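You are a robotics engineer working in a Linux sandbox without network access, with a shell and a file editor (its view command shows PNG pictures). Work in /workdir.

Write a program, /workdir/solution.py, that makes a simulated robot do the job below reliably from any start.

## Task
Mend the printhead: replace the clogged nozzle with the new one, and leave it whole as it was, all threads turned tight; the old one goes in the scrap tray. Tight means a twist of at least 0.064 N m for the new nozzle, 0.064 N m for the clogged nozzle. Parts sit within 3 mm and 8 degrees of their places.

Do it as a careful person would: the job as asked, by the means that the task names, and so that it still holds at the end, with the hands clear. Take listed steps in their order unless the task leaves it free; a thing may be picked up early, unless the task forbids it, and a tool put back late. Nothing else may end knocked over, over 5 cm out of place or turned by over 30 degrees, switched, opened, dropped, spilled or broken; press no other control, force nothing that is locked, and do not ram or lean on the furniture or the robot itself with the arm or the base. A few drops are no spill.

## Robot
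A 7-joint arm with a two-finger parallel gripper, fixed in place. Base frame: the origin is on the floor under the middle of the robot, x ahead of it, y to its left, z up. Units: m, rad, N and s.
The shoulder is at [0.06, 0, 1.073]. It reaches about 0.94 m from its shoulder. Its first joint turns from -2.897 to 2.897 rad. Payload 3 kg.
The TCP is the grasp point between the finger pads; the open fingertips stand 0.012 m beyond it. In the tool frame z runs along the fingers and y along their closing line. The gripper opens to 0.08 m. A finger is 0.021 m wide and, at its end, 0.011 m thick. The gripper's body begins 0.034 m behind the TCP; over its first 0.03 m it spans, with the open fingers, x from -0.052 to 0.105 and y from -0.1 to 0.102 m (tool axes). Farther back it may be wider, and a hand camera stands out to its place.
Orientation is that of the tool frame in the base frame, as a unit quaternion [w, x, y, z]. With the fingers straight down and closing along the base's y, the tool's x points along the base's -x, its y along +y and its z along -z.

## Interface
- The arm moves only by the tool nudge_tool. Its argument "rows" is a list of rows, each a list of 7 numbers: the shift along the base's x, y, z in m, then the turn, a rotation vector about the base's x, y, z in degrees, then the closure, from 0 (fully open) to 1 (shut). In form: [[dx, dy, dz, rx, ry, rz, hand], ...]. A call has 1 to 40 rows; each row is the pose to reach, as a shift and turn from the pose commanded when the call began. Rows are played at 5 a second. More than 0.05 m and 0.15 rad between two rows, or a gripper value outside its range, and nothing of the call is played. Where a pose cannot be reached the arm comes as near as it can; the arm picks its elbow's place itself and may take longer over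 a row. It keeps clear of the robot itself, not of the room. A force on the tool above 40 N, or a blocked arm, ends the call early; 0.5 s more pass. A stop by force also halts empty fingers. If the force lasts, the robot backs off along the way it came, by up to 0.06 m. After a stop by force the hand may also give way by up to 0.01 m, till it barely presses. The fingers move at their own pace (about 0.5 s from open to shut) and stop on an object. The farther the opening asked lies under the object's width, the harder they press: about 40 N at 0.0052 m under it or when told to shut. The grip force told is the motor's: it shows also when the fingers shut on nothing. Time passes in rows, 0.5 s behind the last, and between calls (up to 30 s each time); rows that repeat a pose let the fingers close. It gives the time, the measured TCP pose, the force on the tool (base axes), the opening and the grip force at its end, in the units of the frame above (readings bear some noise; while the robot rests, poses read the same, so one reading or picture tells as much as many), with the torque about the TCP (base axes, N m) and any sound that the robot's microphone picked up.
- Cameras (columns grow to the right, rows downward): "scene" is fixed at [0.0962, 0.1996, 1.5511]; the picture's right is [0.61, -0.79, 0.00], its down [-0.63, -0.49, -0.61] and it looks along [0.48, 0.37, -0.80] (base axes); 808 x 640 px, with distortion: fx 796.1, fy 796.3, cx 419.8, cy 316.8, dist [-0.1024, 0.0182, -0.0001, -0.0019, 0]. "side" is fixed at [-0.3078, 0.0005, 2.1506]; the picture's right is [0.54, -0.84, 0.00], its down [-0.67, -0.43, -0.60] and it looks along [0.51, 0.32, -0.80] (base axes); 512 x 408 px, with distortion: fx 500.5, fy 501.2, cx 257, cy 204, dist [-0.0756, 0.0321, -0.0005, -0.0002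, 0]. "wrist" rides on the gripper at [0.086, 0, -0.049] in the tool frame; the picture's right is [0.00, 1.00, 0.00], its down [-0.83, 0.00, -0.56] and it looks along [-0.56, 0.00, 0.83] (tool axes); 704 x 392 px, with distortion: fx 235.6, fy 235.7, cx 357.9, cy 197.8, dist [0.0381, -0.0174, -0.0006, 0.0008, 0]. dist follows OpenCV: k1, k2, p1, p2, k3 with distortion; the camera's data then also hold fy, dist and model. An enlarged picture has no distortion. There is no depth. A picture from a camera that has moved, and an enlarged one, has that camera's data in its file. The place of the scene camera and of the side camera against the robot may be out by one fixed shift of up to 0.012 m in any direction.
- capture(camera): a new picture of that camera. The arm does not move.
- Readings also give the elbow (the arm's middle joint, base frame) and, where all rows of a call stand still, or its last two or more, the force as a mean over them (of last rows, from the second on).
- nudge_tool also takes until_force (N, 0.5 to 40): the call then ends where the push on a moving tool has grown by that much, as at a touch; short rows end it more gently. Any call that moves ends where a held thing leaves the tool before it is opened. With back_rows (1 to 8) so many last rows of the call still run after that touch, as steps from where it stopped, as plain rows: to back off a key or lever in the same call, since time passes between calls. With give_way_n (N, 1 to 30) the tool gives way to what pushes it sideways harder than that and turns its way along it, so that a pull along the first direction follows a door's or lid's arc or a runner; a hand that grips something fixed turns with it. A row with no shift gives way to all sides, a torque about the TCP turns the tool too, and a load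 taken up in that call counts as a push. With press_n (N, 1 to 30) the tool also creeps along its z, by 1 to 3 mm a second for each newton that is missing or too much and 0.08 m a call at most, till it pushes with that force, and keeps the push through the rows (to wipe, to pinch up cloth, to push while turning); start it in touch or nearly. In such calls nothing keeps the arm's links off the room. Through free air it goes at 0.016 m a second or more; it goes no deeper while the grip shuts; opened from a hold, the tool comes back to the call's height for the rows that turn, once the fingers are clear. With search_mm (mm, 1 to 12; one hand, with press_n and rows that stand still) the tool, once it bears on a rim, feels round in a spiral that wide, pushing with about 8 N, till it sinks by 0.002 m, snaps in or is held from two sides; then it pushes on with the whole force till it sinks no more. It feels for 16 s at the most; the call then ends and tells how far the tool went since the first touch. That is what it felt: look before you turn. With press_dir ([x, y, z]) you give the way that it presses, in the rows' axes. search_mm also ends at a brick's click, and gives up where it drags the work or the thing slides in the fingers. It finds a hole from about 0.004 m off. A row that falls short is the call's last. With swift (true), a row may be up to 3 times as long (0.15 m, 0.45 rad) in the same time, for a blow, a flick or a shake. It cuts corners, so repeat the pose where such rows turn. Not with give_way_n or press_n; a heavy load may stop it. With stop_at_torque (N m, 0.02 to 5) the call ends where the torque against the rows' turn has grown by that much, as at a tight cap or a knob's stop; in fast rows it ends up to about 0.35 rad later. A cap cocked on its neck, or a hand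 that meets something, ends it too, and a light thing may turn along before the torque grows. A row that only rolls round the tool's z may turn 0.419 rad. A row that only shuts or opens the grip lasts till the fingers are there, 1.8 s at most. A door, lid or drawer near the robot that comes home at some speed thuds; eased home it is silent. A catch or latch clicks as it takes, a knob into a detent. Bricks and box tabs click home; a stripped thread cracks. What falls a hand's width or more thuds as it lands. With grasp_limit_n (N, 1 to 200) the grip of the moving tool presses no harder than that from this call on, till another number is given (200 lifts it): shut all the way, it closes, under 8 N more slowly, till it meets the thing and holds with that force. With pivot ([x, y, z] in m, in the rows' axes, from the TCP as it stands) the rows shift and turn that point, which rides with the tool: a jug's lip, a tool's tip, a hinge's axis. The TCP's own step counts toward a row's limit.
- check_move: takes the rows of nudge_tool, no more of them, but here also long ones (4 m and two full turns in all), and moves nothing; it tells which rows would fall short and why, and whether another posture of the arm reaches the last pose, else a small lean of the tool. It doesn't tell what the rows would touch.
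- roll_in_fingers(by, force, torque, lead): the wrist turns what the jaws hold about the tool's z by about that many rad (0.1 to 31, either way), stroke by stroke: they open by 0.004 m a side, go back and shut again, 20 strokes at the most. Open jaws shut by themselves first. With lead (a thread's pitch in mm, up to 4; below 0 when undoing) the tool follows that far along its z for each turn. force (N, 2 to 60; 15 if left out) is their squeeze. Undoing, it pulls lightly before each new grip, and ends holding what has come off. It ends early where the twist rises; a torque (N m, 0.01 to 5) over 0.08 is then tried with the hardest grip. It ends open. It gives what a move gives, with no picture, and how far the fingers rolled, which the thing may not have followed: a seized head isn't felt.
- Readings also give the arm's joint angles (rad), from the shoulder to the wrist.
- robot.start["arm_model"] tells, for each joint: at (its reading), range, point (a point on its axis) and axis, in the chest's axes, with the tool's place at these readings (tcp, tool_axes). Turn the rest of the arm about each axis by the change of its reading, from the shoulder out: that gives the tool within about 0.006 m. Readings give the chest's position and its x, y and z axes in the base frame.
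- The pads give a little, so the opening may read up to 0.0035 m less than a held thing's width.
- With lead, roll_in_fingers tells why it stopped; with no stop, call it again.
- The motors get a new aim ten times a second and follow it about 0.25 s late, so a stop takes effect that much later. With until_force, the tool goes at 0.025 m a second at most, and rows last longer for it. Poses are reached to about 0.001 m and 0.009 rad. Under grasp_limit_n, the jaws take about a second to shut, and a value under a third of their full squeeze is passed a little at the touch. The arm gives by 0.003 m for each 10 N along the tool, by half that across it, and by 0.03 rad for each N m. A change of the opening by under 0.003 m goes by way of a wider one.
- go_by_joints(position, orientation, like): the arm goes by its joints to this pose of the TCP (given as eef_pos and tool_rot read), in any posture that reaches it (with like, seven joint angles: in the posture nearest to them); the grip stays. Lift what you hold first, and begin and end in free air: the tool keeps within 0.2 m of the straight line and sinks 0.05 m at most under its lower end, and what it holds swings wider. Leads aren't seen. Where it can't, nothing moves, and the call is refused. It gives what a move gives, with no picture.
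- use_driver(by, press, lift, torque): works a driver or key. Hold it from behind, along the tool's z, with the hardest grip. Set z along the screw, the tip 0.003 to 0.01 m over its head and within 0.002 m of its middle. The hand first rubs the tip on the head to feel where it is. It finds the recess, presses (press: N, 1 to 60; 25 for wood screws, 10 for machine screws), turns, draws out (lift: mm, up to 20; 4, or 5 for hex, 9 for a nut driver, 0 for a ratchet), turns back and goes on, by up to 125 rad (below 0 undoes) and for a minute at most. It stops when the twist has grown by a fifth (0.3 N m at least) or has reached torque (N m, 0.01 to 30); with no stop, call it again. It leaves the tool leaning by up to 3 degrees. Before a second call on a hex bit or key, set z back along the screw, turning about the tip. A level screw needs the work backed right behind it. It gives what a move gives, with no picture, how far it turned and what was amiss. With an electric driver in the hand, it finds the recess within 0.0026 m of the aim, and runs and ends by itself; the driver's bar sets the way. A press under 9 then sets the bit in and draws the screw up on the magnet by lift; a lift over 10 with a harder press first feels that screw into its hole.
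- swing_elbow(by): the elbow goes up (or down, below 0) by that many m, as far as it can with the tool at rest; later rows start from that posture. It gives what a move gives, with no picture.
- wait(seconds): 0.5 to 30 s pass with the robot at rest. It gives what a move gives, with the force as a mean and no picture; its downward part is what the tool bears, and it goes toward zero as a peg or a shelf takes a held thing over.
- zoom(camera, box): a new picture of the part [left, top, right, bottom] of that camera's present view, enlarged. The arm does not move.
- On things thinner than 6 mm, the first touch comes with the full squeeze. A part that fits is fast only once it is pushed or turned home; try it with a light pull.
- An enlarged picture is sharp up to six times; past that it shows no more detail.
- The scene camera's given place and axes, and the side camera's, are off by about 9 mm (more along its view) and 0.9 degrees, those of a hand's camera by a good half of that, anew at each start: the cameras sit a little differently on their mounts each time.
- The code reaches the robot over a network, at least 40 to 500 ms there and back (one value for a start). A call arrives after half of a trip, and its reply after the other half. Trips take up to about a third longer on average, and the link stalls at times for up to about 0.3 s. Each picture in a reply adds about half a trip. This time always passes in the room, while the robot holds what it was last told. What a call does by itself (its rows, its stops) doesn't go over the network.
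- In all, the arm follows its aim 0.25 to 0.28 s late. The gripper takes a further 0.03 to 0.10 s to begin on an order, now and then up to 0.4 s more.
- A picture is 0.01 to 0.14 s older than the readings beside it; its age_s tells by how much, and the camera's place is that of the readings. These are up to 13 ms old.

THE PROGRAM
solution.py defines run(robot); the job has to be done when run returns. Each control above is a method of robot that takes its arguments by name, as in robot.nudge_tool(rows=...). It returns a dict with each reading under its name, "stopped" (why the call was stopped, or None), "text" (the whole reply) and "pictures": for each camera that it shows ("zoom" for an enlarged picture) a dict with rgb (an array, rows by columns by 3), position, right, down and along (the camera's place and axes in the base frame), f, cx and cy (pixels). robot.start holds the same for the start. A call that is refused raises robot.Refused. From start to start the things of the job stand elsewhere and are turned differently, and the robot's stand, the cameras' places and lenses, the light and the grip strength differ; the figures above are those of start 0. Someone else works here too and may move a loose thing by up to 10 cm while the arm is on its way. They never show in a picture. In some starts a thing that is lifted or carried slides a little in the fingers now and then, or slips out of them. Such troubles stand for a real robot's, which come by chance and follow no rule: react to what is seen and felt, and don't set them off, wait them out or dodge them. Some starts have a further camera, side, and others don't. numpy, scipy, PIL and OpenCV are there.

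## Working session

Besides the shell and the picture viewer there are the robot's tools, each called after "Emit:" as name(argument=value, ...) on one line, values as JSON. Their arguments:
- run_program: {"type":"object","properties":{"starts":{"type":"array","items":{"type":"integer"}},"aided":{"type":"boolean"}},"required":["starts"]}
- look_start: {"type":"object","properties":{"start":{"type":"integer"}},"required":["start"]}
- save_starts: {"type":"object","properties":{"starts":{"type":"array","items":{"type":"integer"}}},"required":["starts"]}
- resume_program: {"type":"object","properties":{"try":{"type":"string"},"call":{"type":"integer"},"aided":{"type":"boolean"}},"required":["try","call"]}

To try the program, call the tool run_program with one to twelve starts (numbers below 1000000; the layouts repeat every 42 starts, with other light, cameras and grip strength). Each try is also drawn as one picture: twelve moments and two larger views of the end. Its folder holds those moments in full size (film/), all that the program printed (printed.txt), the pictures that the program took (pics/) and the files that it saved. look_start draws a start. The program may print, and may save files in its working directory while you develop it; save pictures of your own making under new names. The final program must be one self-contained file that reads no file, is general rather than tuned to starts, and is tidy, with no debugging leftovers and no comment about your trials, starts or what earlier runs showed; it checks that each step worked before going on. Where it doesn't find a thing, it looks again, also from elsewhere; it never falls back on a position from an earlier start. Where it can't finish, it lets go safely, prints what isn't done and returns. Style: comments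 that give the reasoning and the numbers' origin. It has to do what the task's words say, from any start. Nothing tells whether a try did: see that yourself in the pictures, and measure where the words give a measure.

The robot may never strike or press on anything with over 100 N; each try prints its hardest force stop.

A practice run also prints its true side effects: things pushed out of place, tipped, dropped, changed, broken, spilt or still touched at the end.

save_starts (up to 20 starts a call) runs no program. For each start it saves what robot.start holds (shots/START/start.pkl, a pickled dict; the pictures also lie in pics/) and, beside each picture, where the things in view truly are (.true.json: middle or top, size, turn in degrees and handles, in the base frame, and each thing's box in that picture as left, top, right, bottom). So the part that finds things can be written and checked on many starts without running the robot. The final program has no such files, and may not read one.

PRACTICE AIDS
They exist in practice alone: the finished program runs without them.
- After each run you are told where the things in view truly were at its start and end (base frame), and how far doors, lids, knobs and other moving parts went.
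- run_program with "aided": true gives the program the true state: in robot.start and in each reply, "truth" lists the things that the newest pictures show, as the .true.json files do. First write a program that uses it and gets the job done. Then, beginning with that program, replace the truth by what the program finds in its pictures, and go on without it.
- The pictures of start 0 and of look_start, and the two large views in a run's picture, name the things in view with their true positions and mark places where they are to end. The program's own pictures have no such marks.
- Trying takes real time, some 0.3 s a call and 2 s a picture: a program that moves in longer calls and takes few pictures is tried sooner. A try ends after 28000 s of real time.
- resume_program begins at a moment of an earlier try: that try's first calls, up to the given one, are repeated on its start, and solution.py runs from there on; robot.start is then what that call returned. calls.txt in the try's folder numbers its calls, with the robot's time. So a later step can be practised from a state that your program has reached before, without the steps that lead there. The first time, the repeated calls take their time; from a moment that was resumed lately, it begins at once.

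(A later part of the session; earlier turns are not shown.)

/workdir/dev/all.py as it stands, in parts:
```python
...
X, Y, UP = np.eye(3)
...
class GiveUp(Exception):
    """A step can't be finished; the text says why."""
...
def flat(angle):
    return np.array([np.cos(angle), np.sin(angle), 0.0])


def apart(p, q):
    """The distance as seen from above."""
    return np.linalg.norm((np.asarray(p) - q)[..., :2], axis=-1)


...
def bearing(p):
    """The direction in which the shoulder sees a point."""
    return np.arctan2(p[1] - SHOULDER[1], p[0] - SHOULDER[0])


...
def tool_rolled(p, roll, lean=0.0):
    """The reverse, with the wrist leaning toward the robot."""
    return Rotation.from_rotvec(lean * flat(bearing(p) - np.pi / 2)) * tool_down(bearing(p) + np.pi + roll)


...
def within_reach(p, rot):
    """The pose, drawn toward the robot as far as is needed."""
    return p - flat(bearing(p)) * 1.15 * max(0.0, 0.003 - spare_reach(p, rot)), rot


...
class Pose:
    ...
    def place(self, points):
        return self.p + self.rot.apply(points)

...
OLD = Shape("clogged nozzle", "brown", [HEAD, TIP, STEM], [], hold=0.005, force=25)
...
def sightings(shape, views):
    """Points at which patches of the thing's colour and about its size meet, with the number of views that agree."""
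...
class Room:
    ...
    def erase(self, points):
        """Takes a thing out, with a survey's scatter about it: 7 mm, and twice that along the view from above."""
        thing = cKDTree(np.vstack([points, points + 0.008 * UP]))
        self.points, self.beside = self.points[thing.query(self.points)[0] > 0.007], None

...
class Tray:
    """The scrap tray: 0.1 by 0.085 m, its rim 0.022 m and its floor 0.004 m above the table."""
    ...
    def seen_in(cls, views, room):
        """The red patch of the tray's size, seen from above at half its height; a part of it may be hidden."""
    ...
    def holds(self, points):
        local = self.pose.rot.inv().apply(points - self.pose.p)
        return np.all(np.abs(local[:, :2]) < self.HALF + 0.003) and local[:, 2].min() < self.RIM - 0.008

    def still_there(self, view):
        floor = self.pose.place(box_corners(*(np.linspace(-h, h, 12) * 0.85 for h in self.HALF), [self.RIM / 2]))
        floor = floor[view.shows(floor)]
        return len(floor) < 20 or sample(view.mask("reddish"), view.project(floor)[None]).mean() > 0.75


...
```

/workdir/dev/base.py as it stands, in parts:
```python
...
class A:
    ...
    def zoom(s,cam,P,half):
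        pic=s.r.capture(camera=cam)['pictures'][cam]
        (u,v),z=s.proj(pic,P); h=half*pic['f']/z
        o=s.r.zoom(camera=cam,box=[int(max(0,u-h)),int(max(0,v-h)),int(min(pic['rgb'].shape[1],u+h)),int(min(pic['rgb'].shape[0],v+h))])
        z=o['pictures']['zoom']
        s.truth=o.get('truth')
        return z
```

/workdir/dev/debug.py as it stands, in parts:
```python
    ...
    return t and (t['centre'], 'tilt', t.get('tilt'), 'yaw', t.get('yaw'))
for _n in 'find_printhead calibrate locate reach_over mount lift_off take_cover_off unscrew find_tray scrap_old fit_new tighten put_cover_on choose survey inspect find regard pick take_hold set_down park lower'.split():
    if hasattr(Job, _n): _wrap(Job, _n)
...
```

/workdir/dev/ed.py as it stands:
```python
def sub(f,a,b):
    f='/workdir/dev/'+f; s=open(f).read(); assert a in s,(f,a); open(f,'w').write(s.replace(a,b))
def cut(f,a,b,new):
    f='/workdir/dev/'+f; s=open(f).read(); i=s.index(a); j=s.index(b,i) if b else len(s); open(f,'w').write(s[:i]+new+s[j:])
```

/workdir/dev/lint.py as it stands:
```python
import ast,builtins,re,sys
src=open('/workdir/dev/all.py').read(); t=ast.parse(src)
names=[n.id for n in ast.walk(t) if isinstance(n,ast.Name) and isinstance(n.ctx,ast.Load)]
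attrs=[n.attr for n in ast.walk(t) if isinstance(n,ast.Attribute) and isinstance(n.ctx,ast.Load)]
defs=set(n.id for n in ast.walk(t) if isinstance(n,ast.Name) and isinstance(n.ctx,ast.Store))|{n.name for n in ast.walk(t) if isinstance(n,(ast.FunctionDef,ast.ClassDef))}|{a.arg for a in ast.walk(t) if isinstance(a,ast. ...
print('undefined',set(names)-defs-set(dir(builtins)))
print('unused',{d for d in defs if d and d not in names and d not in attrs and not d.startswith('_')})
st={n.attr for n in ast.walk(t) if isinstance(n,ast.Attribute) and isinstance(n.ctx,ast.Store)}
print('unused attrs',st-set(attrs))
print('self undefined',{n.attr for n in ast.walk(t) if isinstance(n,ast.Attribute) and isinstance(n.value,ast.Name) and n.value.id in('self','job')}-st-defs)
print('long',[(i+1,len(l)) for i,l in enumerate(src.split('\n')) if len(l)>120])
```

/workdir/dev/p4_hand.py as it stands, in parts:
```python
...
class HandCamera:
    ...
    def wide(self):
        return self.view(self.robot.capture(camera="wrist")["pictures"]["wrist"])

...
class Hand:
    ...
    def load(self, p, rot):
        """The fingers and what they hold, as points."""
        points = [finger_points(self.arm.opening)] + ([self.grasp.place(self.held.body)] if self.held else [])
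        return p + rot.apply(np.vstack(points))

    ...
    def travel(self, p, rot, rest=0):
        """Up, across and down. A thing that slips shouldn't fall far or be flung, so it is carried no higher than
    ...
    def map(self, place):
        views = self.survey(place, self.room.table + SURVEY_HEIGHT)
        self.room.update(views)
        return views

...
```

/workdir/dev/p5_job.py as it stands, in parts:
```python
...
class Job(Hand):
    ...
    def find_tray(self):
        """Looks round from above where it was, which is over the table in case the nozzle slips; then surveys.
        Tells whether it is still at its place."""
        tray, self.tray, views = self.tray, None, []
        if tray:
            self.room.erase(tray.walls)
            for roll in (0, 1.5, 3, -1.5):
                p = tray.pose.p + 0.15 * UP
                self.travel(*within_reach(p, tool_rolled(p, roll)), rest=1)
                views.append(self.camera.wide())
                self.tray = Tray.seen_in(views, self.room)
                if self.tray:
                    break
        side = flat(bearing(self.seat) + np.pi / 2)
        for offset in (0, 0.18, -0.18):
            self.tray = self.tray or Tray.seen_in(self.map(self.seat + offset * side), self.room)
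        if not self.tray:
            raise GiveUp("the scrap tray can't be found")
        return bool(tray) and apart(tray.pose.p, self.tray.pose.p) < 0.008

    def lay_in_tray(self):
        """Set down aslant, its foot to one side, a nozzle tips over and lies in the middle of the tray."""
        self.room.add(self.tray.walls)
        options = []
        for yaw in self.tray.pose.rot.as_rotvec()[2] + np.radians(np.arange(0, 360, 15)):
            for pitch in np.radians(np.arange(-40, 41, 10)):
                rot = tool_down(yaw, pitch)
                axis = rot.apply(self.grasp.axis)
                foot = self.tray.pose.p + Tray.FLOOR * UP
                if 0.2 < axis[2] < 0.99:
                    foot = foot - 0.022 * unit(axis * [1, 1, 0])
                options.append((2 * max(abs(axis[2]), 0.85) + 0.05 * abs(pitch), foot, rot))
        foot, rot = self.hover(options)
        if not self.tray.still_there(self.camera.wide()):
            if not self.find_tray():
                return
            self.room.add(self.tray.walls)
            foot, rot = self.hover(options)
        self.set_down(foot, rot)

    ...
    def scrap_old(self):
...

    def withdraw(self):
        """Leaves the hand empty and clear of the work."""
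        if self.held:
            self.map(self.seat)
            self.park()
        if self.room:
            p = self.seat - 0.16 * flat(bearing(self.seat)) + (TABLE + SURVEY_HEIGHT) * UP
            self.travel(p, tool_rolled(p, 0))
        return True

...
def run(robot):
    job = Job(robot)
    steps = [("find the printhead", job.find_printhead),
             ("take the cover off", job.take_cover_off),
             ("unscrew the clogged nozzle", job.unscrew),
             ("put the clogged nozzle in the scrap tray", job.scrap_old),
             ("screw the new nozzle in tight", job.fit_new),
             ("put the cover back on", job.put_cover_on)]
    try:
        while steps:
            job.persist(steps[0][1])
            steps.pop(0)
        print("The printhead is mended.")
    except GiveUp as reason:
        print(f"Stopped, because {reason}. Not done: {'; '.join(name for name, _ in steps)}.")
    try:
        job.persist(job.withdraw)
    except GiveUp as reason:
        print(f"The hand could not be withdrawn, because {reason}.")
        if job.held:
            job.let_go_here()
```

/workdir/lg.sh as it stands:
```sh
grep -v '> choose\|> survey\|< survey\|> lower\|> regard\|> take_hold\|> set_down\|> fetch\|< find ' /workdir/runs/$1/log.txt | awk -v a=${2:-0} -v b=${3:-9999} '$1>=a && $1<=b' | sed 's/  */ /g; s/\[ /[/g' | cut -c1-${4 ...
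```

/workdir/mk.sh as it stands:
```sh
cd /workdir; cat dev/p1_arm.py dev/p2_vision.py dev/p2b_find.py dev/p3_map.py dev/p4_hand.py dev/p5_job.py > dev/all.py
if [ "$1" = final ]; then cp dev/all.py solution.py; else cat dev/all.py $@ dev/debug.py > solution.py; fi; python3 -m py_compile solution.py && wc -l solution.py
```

```bash
cd /workdir; sh lg.sh 038_start131 190 270 210
```

```text
192 538 fit cover 3 P([455.4 667.1 759.5] ax[-0.004 -0.002 1. ]) 0.84
192 538 fit cover 3 P([455.4 667. 758. ] ax[-0.004 -0.008 -1. ]) 0.75
192 538 fit cover 3 P([454. 667.4 760. ] ax[0.79 -0.375 0.485]) 0.25
192 538 < inspect P([455.4 667.1 759.5] ax[-0. 0. 1.])
192 538 truth ([0.456, 0.667, 0.76], 'tilt', 0, 'yaw', 7.0)
192 538 < locate P([455.4 667.1 759.5] ax[-0. 0. 1.])
192 538 truth ([0.456, 0.667, 0.76], 'tilt', 0, 'yaw', 7.0)
192 538 > pick cover P([455.4 667.1 759.5] ax[-0. 0. 1.])
193 538 < choose ([455.4 667.1 759.5], z[0. 0. -1.]x[-0.49 -0.87 0. ])
195 546 ~ heater cover [0.456, 0.667, 0.76] -> [0.551, 0.659, 0.76] tilt 0
199 549 fit cover 1 P([455.4 667.1 759.5] ax[-0. 0. 1.]) 0.0
199 549 ! pick Setback('the cover is no longer where it was seen')
199 549 ! put_cover_on Setback('the cover is no longer where it was seen')
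201 552 . nudge {'until_force': 15} -> [0.456, 0.6683, 0.8423] F [-1.3, -0.9, 0.1] op 0.0799 | 
201 552 > put_cover_on
201 552 > locate cover
201 552 > find cover
211 563 > inspect cover [551.8 658.5 758.7]
217 583 fit cover 3 P([550.8 659. 759.5] ax[-0.003 -0.004 1. ]) 0.88
217 583 fit cover 3 P([550.7 659. 758.1] ax[-0.003 -0.004 -1. ]) 0.81
217 583 fit cover 3 P([552. 657.8 761.7] ax[-0.767 0.59 0.252]) 0.21
217 583 < inspect P([550.8 659. 759.5] ax[0. 0. 1.])
217 583 truth ([0.551, 0.659, 0.76], 'tilt', 0, 'yaw', 10.0)
217 583 < locate P([550.8 659. 759.5] ax[0. 0. 1.])
217 583 truth ([0.551, 0.659, 0.76], 'tilt', 0, 'yaw', 10.0)
217 583 > pick cover P([550.8 659. 759.5] ax[0. 0. 1.])
218 583 < choose ([550.8 659. 759.5], z[-0. 0.17 -0.98]x[0.01 -0.98 -0.17])
224 595 fit cover 1 P([551.1 659.6 759.5] ax[0. 0. 1.]) 0.84
226 600 . nudge {'until_force': 3.5} -> [0.5513, 0.6584, 0.7589] F [-0.2, -0.4, 0.1] op 0.052 | 
230 606 . nudge {'grasp_limit_n': 20} -> [0.5517, 0.6588, 0.7591] F [0.5, 0.2, -0.3] op 0.0332 | 
230 606 grasp P([-0.3 0. -0.4] ax[-0.177 -0.003 -0.984]) tilt -10.2 world P([551.7 659. 759.5] ax[0. -0. 1.]) ([0.552, 0.659, 0.761], 'tilt', 0, 'yaw', 10.0)
231 608 ~ heater cover [0.552, 0.659, 0.761] -> [0.55, 0.659, 0.813] tilt 0
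232 608 grasp P([-0.3 0. -0.4] ax[-0.177 -0.003 -0.984]) tilt -10.2 world P([550.4 658.6 810.4] ax[0. -0. 1.]) ([0.55, 0.659, 0.813], 'tilt', 0, 'yaw', 10.0)
232 608 > mount
233 608 < choose ([479.9 555.6 819.3], z[0.02 0.18 -0.98]x[-0.12 -0.98 -0.18])
234 612 ~ heater cover [0.55, 0.659, 0.813] -> [0.481, 0.557, 0.867] tilt 9
235 612 grasp P([2.1 0. 13.4] ax[-0.177 -0.003 -0.984]) tilt -10.2 world P([480.5 555.5 869. ] ax[0.005 0.003 1. ]) ([0.481, 0.557, 0.868], 'tilt', 9, 'yaw', -7.0)
236 613 ~ heater cover [0.481, 0.557, 0.868] -> [0.481, 0.558, 0.863] tilt 9
239 617 ~ heater cover [0.48, 0.558, 0.863] -> [0.479, 0.557, 0.842] tilt 7
239 617 . nudge {'until_force': 6} -> [0.4791, 0.5552, 0.8571] F [-0.5, 0.6, 0.0] op 0.0319 | stopped in row 10: the force on the tool changed by as much 
240 623 ~ heater cover [0.479, 0.557, 0.842] -> [0.48, 0.555, 0.827] tilt 6
240 623 . nudge {'press_n': 4, 'press_dir': [0, 0, -1], 'search_mm': 5} -> [0.4797, 0.5535, 0.8424] F [-0.1, 0.1, -0.7] op 0.0319 | stopped in row 3: it sank and bears again, or is held from t 
242 626 < put_cover_on False
242 626 > put_cover_on
242 626 > locate cover
247 641 fit cover 2 P([479.8 554.7 826.8] ax[-0.005 -0.085 0.996]) 0.82
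247 641 < locate P([479.8 554.7 826.8] ax[-0.005 -0.085 0.996])
247 641 truth ([0.48, 0.555, 0.827], 'tilt', 5, 'yaw', -7.0)
247 641 > reach_over cover 0.0091
248 641 < choose ([480. 555.9 826.8], z[0. 0. -1.]x[-0.38 -0.93 0. ])
254 652 . nudge {'until_force': 3.5} -> [0.4808, 0.5561, 0.8276] F [0.2, -0.2, 0.8] op 0.0521 | 
258 657 . nudge {'grasp_limit_n': 40} -> [0.4802, 0.5561, 0.8267] F [-0.3, -0.5, 0.3] op 0.0333 | 
259 659 ~ heater cover [0.48, 0.555, 0.827] -> [0.48, 0.556, 0.819] tilt 3
259 659 . nudge {'press_n': 14} -> [0.4804, 0.5567, 0.8192] F [-2.1, -1.4, 8.7] op 0.0333 | 
261 663 < put_cover_on False
261 663 > put_cover_on
261 663 > locate cover
266 670 fit cover 2 P([479.8 555.9 817.8] ax[-0.009 -0.005 1. ]) 0.91
266 670 < locate P([479.8 555.9 817.8] ax[-0.009 -0.005 1. ])
266 670 truth ([0.48, 0.556, 0.818], 'tilt', 0, 'yaw', -8.0)
266 670 < put_cover_on True
```

```bash
cd /workdir; python3 - <<'E'
import glob,cv2,numpy as np
fs=sorted(glob.glob('runs/038_start173/pics/*zoom.png')); print(len(fs))
ims=[cv2.resize(cv2.imread(f),(600,334)) for f in fs[:6]+fs[-8:-5]]
cv2.imwrite('c.png',np.vstack([np.hstack(ims[i:i+3]) for i in (0,3,6)]))
E
python3 - <<'E'
import json,glob
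f=glob.glob('/workdir/shots/3/**/*.true.json',recursive=True)[0]; T=json.load(open(f)); print(T.keys()); print([t for t in T['things'] if 'cover' in t['name'] or 'nozzle' in t['name']])
E
```

```text
29
dict_keys(['time_s', 'things'])
[{'name': 'new nozzle', 'centre': [0.503, 0.566, 0.76], 'size': [0.016, 0.016, 0.041], 'yaw': -35.0, 'tilt': 0, 'foot_top_z': [0.74, 0.781], 'box': [674, 162, 701, 176]}, {'name': 'heater cover', 'centre': [0.58, 0.606, 0.818], 'size': [0.032, 0.034, 0.04], 'yaw': 0.0, 'tilt': 0, 'foot_top_z': [0.798, 0.838], 'box': [687, 212, 733, 243]}]
```

View /workdir/c.png

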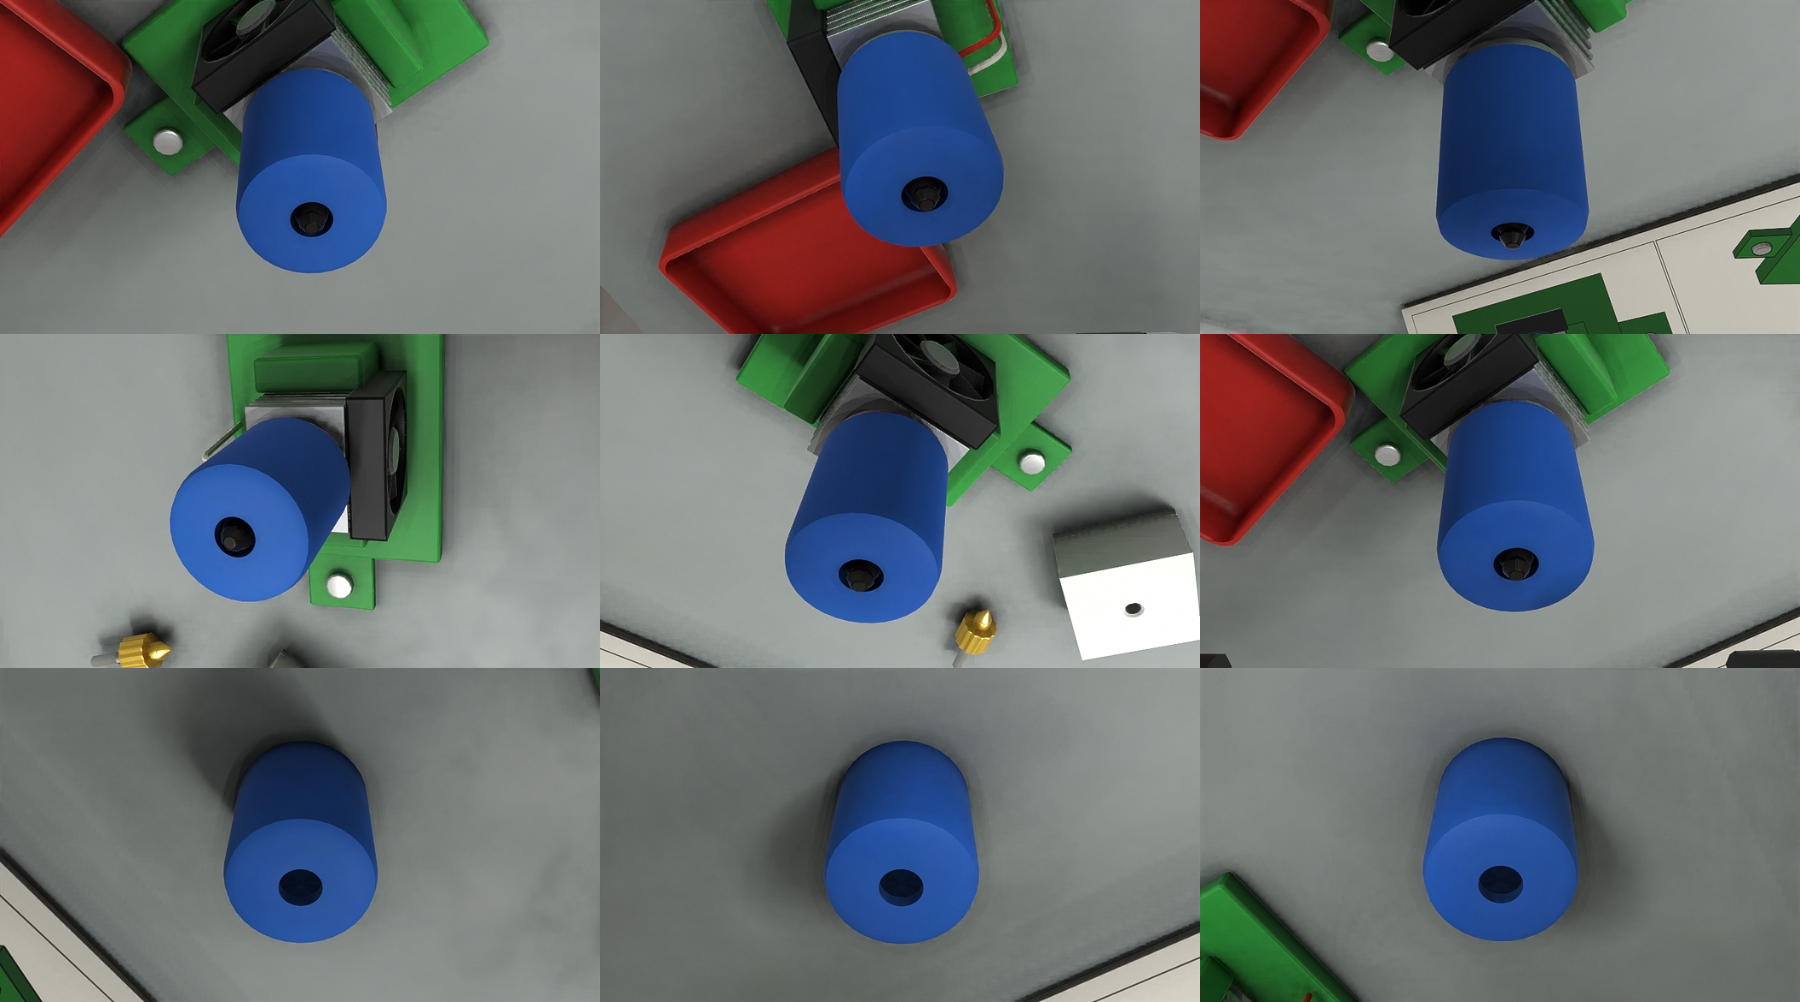

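```bash
cd /workdir; python3 - <<'E'
exec(open('/workdir/dev/ed.py').read())
cut('p5_job.py','''        tray, self.tray, views = self.tray, None, []''','''    def lay_in_tray(self):''','''        before, found, views = self.tray, None, []
        if before:
            self.room.erase(before.walls)
            for roll in (0, 1.5, 3, -1.5):
                p = before.pose.p + 0.15 * UP
                self.travel(*within_reach(p, tool_rolled(p, roll)), rest=1)
                views.append(self.camera.wide())
                found = Tray.seen_in(views, self.room)
                if found:
                    break
        side = flat(bearing(self.seat) + np.pi / 2)
        for offset in (0, 0.18, -0.18):
            found = found or Tray.seen_in(self.map(self.seat + offset * side), self.room)
        if not found:
            raise GiveUp("the scrap tray can't be found")
        self.tray = found
        return bool(before) and apart(before.pose.p, found.pose.p) < 0.008

''')
sub('p5_job.py','''    def withdraw(self):''','''    def check_scrap(self):
        """Someone may have moved the clogged nozzle or its tray meanwhile. A survey places a nozzle to 0.01 m."""
        pose = self.last[OLD]
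        if not self.held and self.tray.holds(pose.place(OLD.body)):
            views = self.map(pose.p)
            if self.tray.still_there(views[0]) and any(apart(p, pose.p) < 0.015 for p, _ in sightings(OLD, views)):
                return True
        return self.scrap_old()

    def withdraw(self):''')
sub('p5_job.py','''             ("put the cover back on", job.put_cover_on)]''','''             ("put the cover back on", job.put_cover_on),
             ("see that the clogged nozzle is still in the tray", job.check_scrap)]''')
sub('debug.py','put_cover_on choose','put_cover_on check_scrap choose')
E
sh mk.sh; python3 dev/lint.py; grep -h "~ scrap tray" runs/*/log.txt | sed 's/  */ /g' | head; for f in runs/*/log.txt; do grep -H "Traceback" $f; done | head
```

```text
1671 solution.py
undefined set()
unused {'run'}
unused attrs set()
self undefined set()
long []
runs/015_start0/log.txt:303   711  Traceback (most recent call last):
runs/016_start0/log.txt:339   896  Traceback (most recent call last):
runs/016_start1/log.txt:139   292  Traceback (most recent call last):
runs/019_start14/log.txt: 61   172  Traceback (most recent call last):
```

Emit:
run_program(starts=[84,99,102,109], aided=true)

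```text
start 84: the program ran to its end; ended at 531 s after 195 calls; force stops 0; side effects: none; picture: runs/039_start84/film.png
truly, at the start (base frame, m): new nozzle middle [0.529, 0.484, 0.76], turned -152.0 degrees; heater cover middle [0.48, 0.556, 0.818], turned 0.0 degrees; clogged nozzle middle [0.48, 0.556, 0.821], turned 0.0 degrees; scrap tray top [0.357, 0.529, 0.744], turned -175.0 degrees; index finger tip middle [0.041, 0.548, 0.85], turned to 0.0 degrees (shut 0.0, open 95.0); index finger link middle [0.033, 0.548, 0.814], turned to 0.0 degrees (shut 0.0, open 95.0); little finger link middle [-0.017, 0.53, 0.795], turned to 85.0 degrees (shut 0.0, open 95.0); ring finger tip middle [0.114, 0.548, 0.852], turned to 0.0 degrees (shut 0.0, open 95.0); thumb tip middle [0.075, 0.548, 0.82], turned to 0.0 degrees (shut 0.0, open 95.0); little finger tip middle [-0.015, 0.511, 0.782], turned to 85.0 degrees (shut 0.0, open 95.0); printed little finger middle [-0.017, 0.547, 0.78], turned 0.0 degrees; printed index finger middle [0.029, 0.548, 0.78], turned 0.0 degrees; ring finger link middle [0.119, 0.548, 0.814], turned to 0.0 degrees (shut 0.0, open 95.0); printed thumb middle [0.075, 0.548, 0.78], turned 0.0 degrees; printed ring finger middle [0.121, 0.548, 0.78], turned 0.0 degrees; finger holder middle [0.075, 0.556, 0.758], turned 0.0 degrees
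truly, at the end (base frame, m): new nozzle middle [0.48, 0.556, 0.821], turned 148.0 degrees; heater cover middle [0.48, 0.556, 0.818], turned 0.0 degrees; clogged nozzle middle [0.349, 0.529, 0.752], turned -85.0 degrees; scrap tray top [0.357, 0.529, 0.744], turned -175.0 degrees; scrap tray middle [0.357, 0.529, 0.751], turned -175.0 degrees; long finger link middle [0.167, 0.524, 0.795], turned to 85.0 degrees (shut 0.0, open 95.0); long finger tip middle [0.169, 0.499, 0.777], turned to 85.0 degrees (shut 0.0, open 95.0); ring finger tip middle [0.114, 0.548, 0.852], turned to 0.0 degrees (shut 0.0, open 95.0); printed long finger middle [0.167, 0.547, 0.78], turned 0.0 degrees; nozzle block middle [0.314, 0.629, 0.753], turned -12.0 degrees; ring finger link middle [0.119, 0.548, 0.814], turned to 0.0 degrees (shut 0.0, open 95.0); printed ring finger middle [0.121, 0.548, 0.78], turned 0.0 degrees; thumb tip middle [0.075, 0.548, 0.82], turned to 0.0 degrees (shut 0.0, open 95.0); index finger tip middle [0.041, 0.548, 0.85], turned to 0.0 degrees (shut 0.0, open 95.0); printed thumb middle [0.075, 0.548, 0.78], turned 0.0 degrees; leaflet middle [0.585, 0.74, 0.873], turned -9.0 degrees
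truly, parts that move: index finger tip turns from 0 (shut) to 95 (open) degrees: 0 at the start, 0 to 0 on the way, 0 at the end; index finger link turns from 0 (shut) to 95 (open) degrees: 0 at the start, 0 to 0 on the way, 0 at the end; little finger link turns from 0 (shut) to 95 (open) degrees: 85 at the start, 85 to 85 on the way, 85 at the end; ring finger tip turns from 0 (shut) to 95 (open) degrees: 0 at the start, 0 to 0 on the way, 0 at the end; thumb tip turns from 0 (shut) to 95 (open) degrees: 0 at the start, 0 to 0 on the way, 0 at the end; little finger tip turns from 0 (shut) to 95 (open) degrees: 85 at the start, 85 to 85 on the way, 85 at the end; ring finger link turns from 0 (shut) to 95 (open) degrees: 0 at the start, 0 to 0 on the way, 0 at the end; long finger link turns from 0 (shut) to 95 (open) degrees: 85 at the start, 85 to 85 on the way, 85 at the end
The printhead is mended.

start 99: the program ran to its end; ended at 475 s after 191 calls; force stops 0; side effects: none; picture: runs/039_start99/film.png
truly, at the start (base frame, m): new nozzle middle [0.88, 0.037, 0.76], turned 147.0 degrees; heater cover middle [0.803, 0.124, 0.818], turned -45.0 degrees; clogged nozzle middle [0.803, 0.124, 0.821], turned -45.0 degrees; scrap tray top [0.765, 0.249, 0.744], turned -68.0 degrees; ring finger tip middle [0.539, 0.378, 0.852], turned to 0.0 degrees (shut 0.0, open 95.0); index finger tip middle [0.487, 0.429, 0.85], turned to 0.0 degrees (shut 0.0, open 95.0); thumb tip middle [0.511, 0.405, 0.82], turned to 0.0 degrees (shut 0.0, open 95.0); ring finger link middle [0.542, 0.374, 0.814], turned to 0.0 degrees (shut 0.0, open 95.0); index finger link middle [0.482, 0.435, 0.814], turned to 0.0 degrees (shut 0.0, open 95.0);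 long finger link middle [0.559, 0.323, 0.795], turned to 85.0 degrees (shut 0.0, open 95.0); long finger tip middle [0.543, 0.304, 0.777], turned to 85.0 degrees (shut 0.0, open 95.0); little finger link middle [0.433, 0.457, 0.795], turned to 85.0 degrees (shut 0.0, open 95.0); little finger tip middle [0.421, 0.443, 0.782], turned to 85.0 degrees (shut 0.0, open 95.0); printed thumb middle [0.511, 0.405, 0.78], turned -45.0 degrees; printed ring finger middle [0.544, 0.373, 0.78], turned -45.0 degrees; printed index finger middle [0.479, 0.438, 0.78], turned -45.0 degrees
truly, at the end (base frame, m): new nozzle middle [0.803, 0.124, 0.821], turned 162.0 degrees; heater cover middle [0.803, 0.124, 0.818], turned -45.0 degrees; clogged nozzle middle [0.772, 0.233, 0.752], turned 23.0 degrees; scrap tray top [0.765, 0.25, 0.744], turned -68.0 degrees; nozzle block middle [0.65, 0.149, 0.753], turned -16.0 degrees; long finger link middle [0.559, 0.323, 0.795], turned to 85.0 degrees (shut 0.0, open 95.0); long finger tip middle [0.543, 0.304, 0.777], turned to 85.0 degrees (shut 0.0, open 95.0); ring finger tip middle [0.539, 0.378, 0.852], turned to 0.0 degrees (shut 0.0, open 95.0); scrap tray middle [0.765, 0.25, 0.751], turned -68.0 degrees; printed long finger middle [0.576, 0.34, 0.78], turned -45.0 degrees; ring finger link middle [0.542, 0.374, 0.814], turned to 0.0 degrees (shut 0.0, open 95.0); printed ring finger middle [0.544, 0.373, 0.78], turned -45.0 degrees; thumb tip middle [0.511, 0.405, 0.82], turned to 0.0 degrees (shut 0.0, open 95.0); index finger tip middle [0.487, 0.429, 0.85], turned to 0.0 degrees (shut 0.0, open 95.0); printed thumb middle [0.511, 0.405, 0.78], turned -45.0 degrees; index finger link middle [0.482, 0.435, 0.814], turned to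 0.0 degrees (shut 0.0, open 95.0)
truly, parts that move: ring finger tip turns from 0 (shut) to 95 (open) degrees: 0 at the start, 0 to 0 on the way, 0 at the end; index finger tip turns from 0 (shut) to 95 (open) degrees: 0 at the start, 0 to 0 on the way, 0 at the end; thumb tip turns from 0 (shut) to 95 (open) degrees: 0 at the start, 0 to 0 on the way, 0 at the end; ring finger link turns from 0 (shut) to 95 (open) degrees: 0 at the start, 0 to 0 on the way, 0 at the end; index finger link turns from 0 (shut) to 95 (open) degrees: 0 at the start, 0 to 0 on the way, 0 at the end; long finger link turns from 0 (shut) to 95 (open) degrees: 85 at the start, 85 to 85 on the way, 85 at the end; long finger tip turns from 0 (shut) to 95 (open) degrees: 85 at the start, 85 to 85 on the way, 85 at the end; little finger link turns from 0 (shut) to 95 (open) degrees: 85 at the start, 85 to 85 on the way, 85 at the end
The printhead is mended.

start 102: the program ran to its end; ended at 929 s after 399 calls; force stops 0; side effects: none; picture: runs/039_start102/film.png
truly, at the start (base frame, m): new nozzle middle [0.53, 0.024, 0.76], turned 11.0 degrees; heater cover middle [0.733, -0.017, 0.818], turned -45.0 degrees; scrap tray top [0.825, 0.014, 0.744], turned -50.0 degrees; long finger link middle [0.489, 0.182, 0.795], turned to 85.0 degrees (shut 0.0, open 95.0); long finger tip middle [0.472, 0.163, 0.777], turned to 85.0 degrees (shut 0.0, open 95.0); ring finger tip middle [0.468, 0.236, 0.852], turned to 0.0 degrees (shut 0.0, open 95.0); printed long finger middle [0.505, 0.198, 0.78], turned -45.0 degrees; ring finger link middle [0.471, 0.233, 0.814], turned to 0.0 degrees (shut 0.0, open 95.0); nozzle block middle [0.664, 0.173, 0.753],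 turned -40.0 degrees; printed ring finger middle [0.473, 0.231, 0.78], turned -45.0 degrees; thumb tip middle [0.441, 0.264, 0.82], turned to 0.0 degrees (shut 0.0, open 95.0); index finger tip middle [0.416, 0.288, 0.85], turned to 0.0 degrees (shut 0.0, open 95.0); scrap tray middle [0.825, 0.014, 0.751], turned -50.0 degrees; printed thumb middle [0.441, 0.264, 0.78], turned -45.0 degrees; index finger link middle [0.411, 0.293, 0.814], turned to 0.0 degrees (shut 0.0, open 95.0); finger holder middle [0.446, 0.269, 0.758], turned -45.0 degrees
truly, at the end (base frame, m): new nozzle middle [0.733, -0.017, 0.821], turned 55.0 degrees; heater cover middle [0.733, -0.017, 0.818], turned 110.0 degrees; clogged nozzle middle [0.83, 0.014, 0.764], turned -167.0 degrees; scrap tray top [0.825, 0.014, 0.744], turned -50.0 degrees; long finger link middle [0.489, 0.182, 0.795], turned to 85.0 degrees (shut 0.0, open 95.0); ring finger tip middle [0.468, 0.236, 0.852], turned to 0.0 degrees (shut 0.0, open 95.0); long finger tip middle [0.472, 0.163, 0.777], turned to 85.0 degrees (shut 0.0, open 95.0); printed long finger middle [0.505, 0.198, 0.78], turned -45.0 degrees; ring finger link middle [0.471, 0.233, 0.814], turned to 0.0 degrees (shut 0.0, open 95.0); nozzle block middle [0.664, 0.173, 0.753], turned -40.0 degrees; printed ring finger middle [0.473, 0.231, 0.78], turned -45.0 degrees; thumb tip middle [0.441, 0.264, 0.82], turned to 0.0 degrees (shut 0.0, open 95.0); index finger tip middle [0.416, 0.288, 0.85], turned to 0.0 degrees (shut 0.0, open 95.0); scrap tray middle [0.825, 0.014, 0.751], turned -50.0 degrees; printed thumb middle [0.441, 0.264, 0.78], turned -45.0 degrees; index finger link middle [0.411, 0.293, 0.814], turned to 0.0 degrees (shut 0.0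, open 95.0)
truly, parts that move: long finger link turns from 0 (shut) to 95 (open) degrees: 85 at the start, 85 to 85 on the way, 85 at the end; long finger tip turns from 0 (shut) to 95 (open) degrees: 85 at the start, 85 to 85 on the way, 85 at the end; ring finger tip turns from 0 (shut) to 95 (open) degrees: 0 at the start, 0 to 0 on the way, 0 at the end; ring finger link turns from 0 (shut) to 95 (open) degrees: 0 at the start, 0 to 0 on the way, 0 at the end; thumb tip turns from 0 (shut) to 95 (open) degrees: 0 at the start, 0 to 0 on the way, 0 at the end; index finger tip turns from 0 (shut) to 95 (open) degrees: 0 at the start, 0 to 0 on the way, 0 at the end; index finger link turns from 0 (shut) to 95 (open) degrees: 0 at the start, 0 to 0 on the way, 0 at the end
Trying again: the cover is not in the fingers.
Trying again: the cover did not go onto the printhead.
Trying again: the cover did not go onto the printhead.
Trying again: the hand met something on its way down.
Trying again: the hand met something on its way down.
Trying again: the hand met something on its way down.
Trying again: the hand met something on its way down.
Trying again: the hand met something on its way down.
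Trying again: the hand met something on its way down.
Trying again: the cover is not in the fingers.
The printhead is mended.

start 109: the program ran to its end; ended at 497 s after 196 calls; force stops 0; side effects: none; picture: runs/039_start109/film.png
truly, at the start (base frame, m): new nozzle middle [0.58, 0.678, 0.76], turned 95.0 degrees; heater cover middle [0.43, 0.606, 0.818], turned 0.0 degrees; clogged nozzle middle [0.43, 0.606, 0.821], turned 0.0 degrees; scrap tray top [0.347, 0.69, 0.744], turned -129.0 degrees; ring finger tip middle [0.064, 0.598, 0.852], turned to 0.0 degrees (shut 0.0, open 95.0); index finger tip middle [-0.009, 0.598, 0.85], turned to 0.0 degrees (shut 0.0, open 95.0); thumb tip middle [0.025, 0.598, 0.82], turned to 0.0 degrees (shut 0.0, open 95.0); ring finger link middle [0.069, 0.598, 0.814], turned to 0.0 degrees (shut 0.0, open 95.0); index finger link middle [-0.017, 0.598, 0.814], turned to 0.0 degrees (shut 0.0, open 95.0); long finger link middle [0.117, 0.574, 0.795], turned to 85.0 degrees (shut 0.0, open 95.0); printed ring finger middle [0.071, 0.598, 0.78], turned 0.0 degrees; long finger tip middle [0.119, 0.549, 0.777], turned to 85.0 degrees (shut 0.0, open 95.0); printed thumb middle [0.025, 0.598, 0.78], turned 0.0 degrees; printed long finger middle [0.117, 0.597, 0.78], turned 0.0 degrees; printed index finger middle [-0.021, 0.598, 0.78], turned 0.0 degrees; little finger link middle [-0.067, 0.58, 0.795], turned to 85.0 degrees (shut 0.0, open 95.0)
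truly, at the end (base frame, m): new nozzle middle [0.43, 0.606, 0.821], turned 125.0 degrees; heater cover middle [0.43, 0.606, 0.818], turned 0.0 degrees; clogged nozzle middle [0.351, 0.696, 0.752], turned 97.0 degrees; scrap tray top [0.348, 0.691, 0.744], turned -129.0 degrees; long finger link middle [0.117, 0.574, 0.795], turned to 85.0 degrees (shut 0.0, open 95.0); long finger tip middle [0.119, 0.549, 0.777], turned to 85.0 degrees (shut 0.0, open 95.0); ring finger tip middle [0.064, 0.598, 0.852], turned to 0.0 degrees (shut 0.0, open 95.0); printed long finger middle [0.117, 0.597, 0.78], turned 0.0 degrees; nozzle block middle [0.214, 0.652, 0.753], turned -37.0 degrees; scrap tray middle [0.348, 0.691, 0.751], turned -129.0 degrees; ring finger link middle [0.069, 0.598, 0.814], turned to 0.0 degrees (shut 0.0, open 95.0); printed ring finger middle [0.071, 0.598, 0.78], turned 0.0 degrees; thumb tip middle [0.025, 0.598, 0.82], turned to 0.0 degrees (shut 0.0, open 95.0); index finger tip middle [-0.009, 0.598, 0.85], turned to 0.0 degrees (shut 0.0, open 95.0); printed thumb middle [0.025, 0.598, 0.78], turned 0.0 degrees
truly, parts that move: ring finger tip turns from 0 (shut) to 95 (open) degrees: 0 at the start, 0 to 0 on the way, 0 at the end; index finger tip turns from 0 (shut) to 95 (open) degrees: 0 at the start, 0 to 0 on the way, 0 at the end; thumb tip turns from 0 (shut) to 95 (open) degrees: 0 at the start, 0 to 0 on the way, 0 at the end; ring finger link turns from 0 (shut) to 95 (open) degrees: 0 at the start, 0 to 0 on the way, 0 at the end; index finger link turns from 0 (shut) to 95 (open) degrees: 0 at the start, 0 to 0 on the way, 0 at the end; long finger link turns from 0 (shut) to 95 (open) degrees: 85 at the start, 85 to 85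 on the way, 85 at the end; long finger tip turns from 0 (shut) to 95 (open) degrees: 85 at the start, 85 to 85 on the way, 85 at the end; little finger link turns from 0 (shut) to 95 (open) degrees: 85 at the start, 85 to 85 on the way, 85 at the end
The printhead is mended.
```

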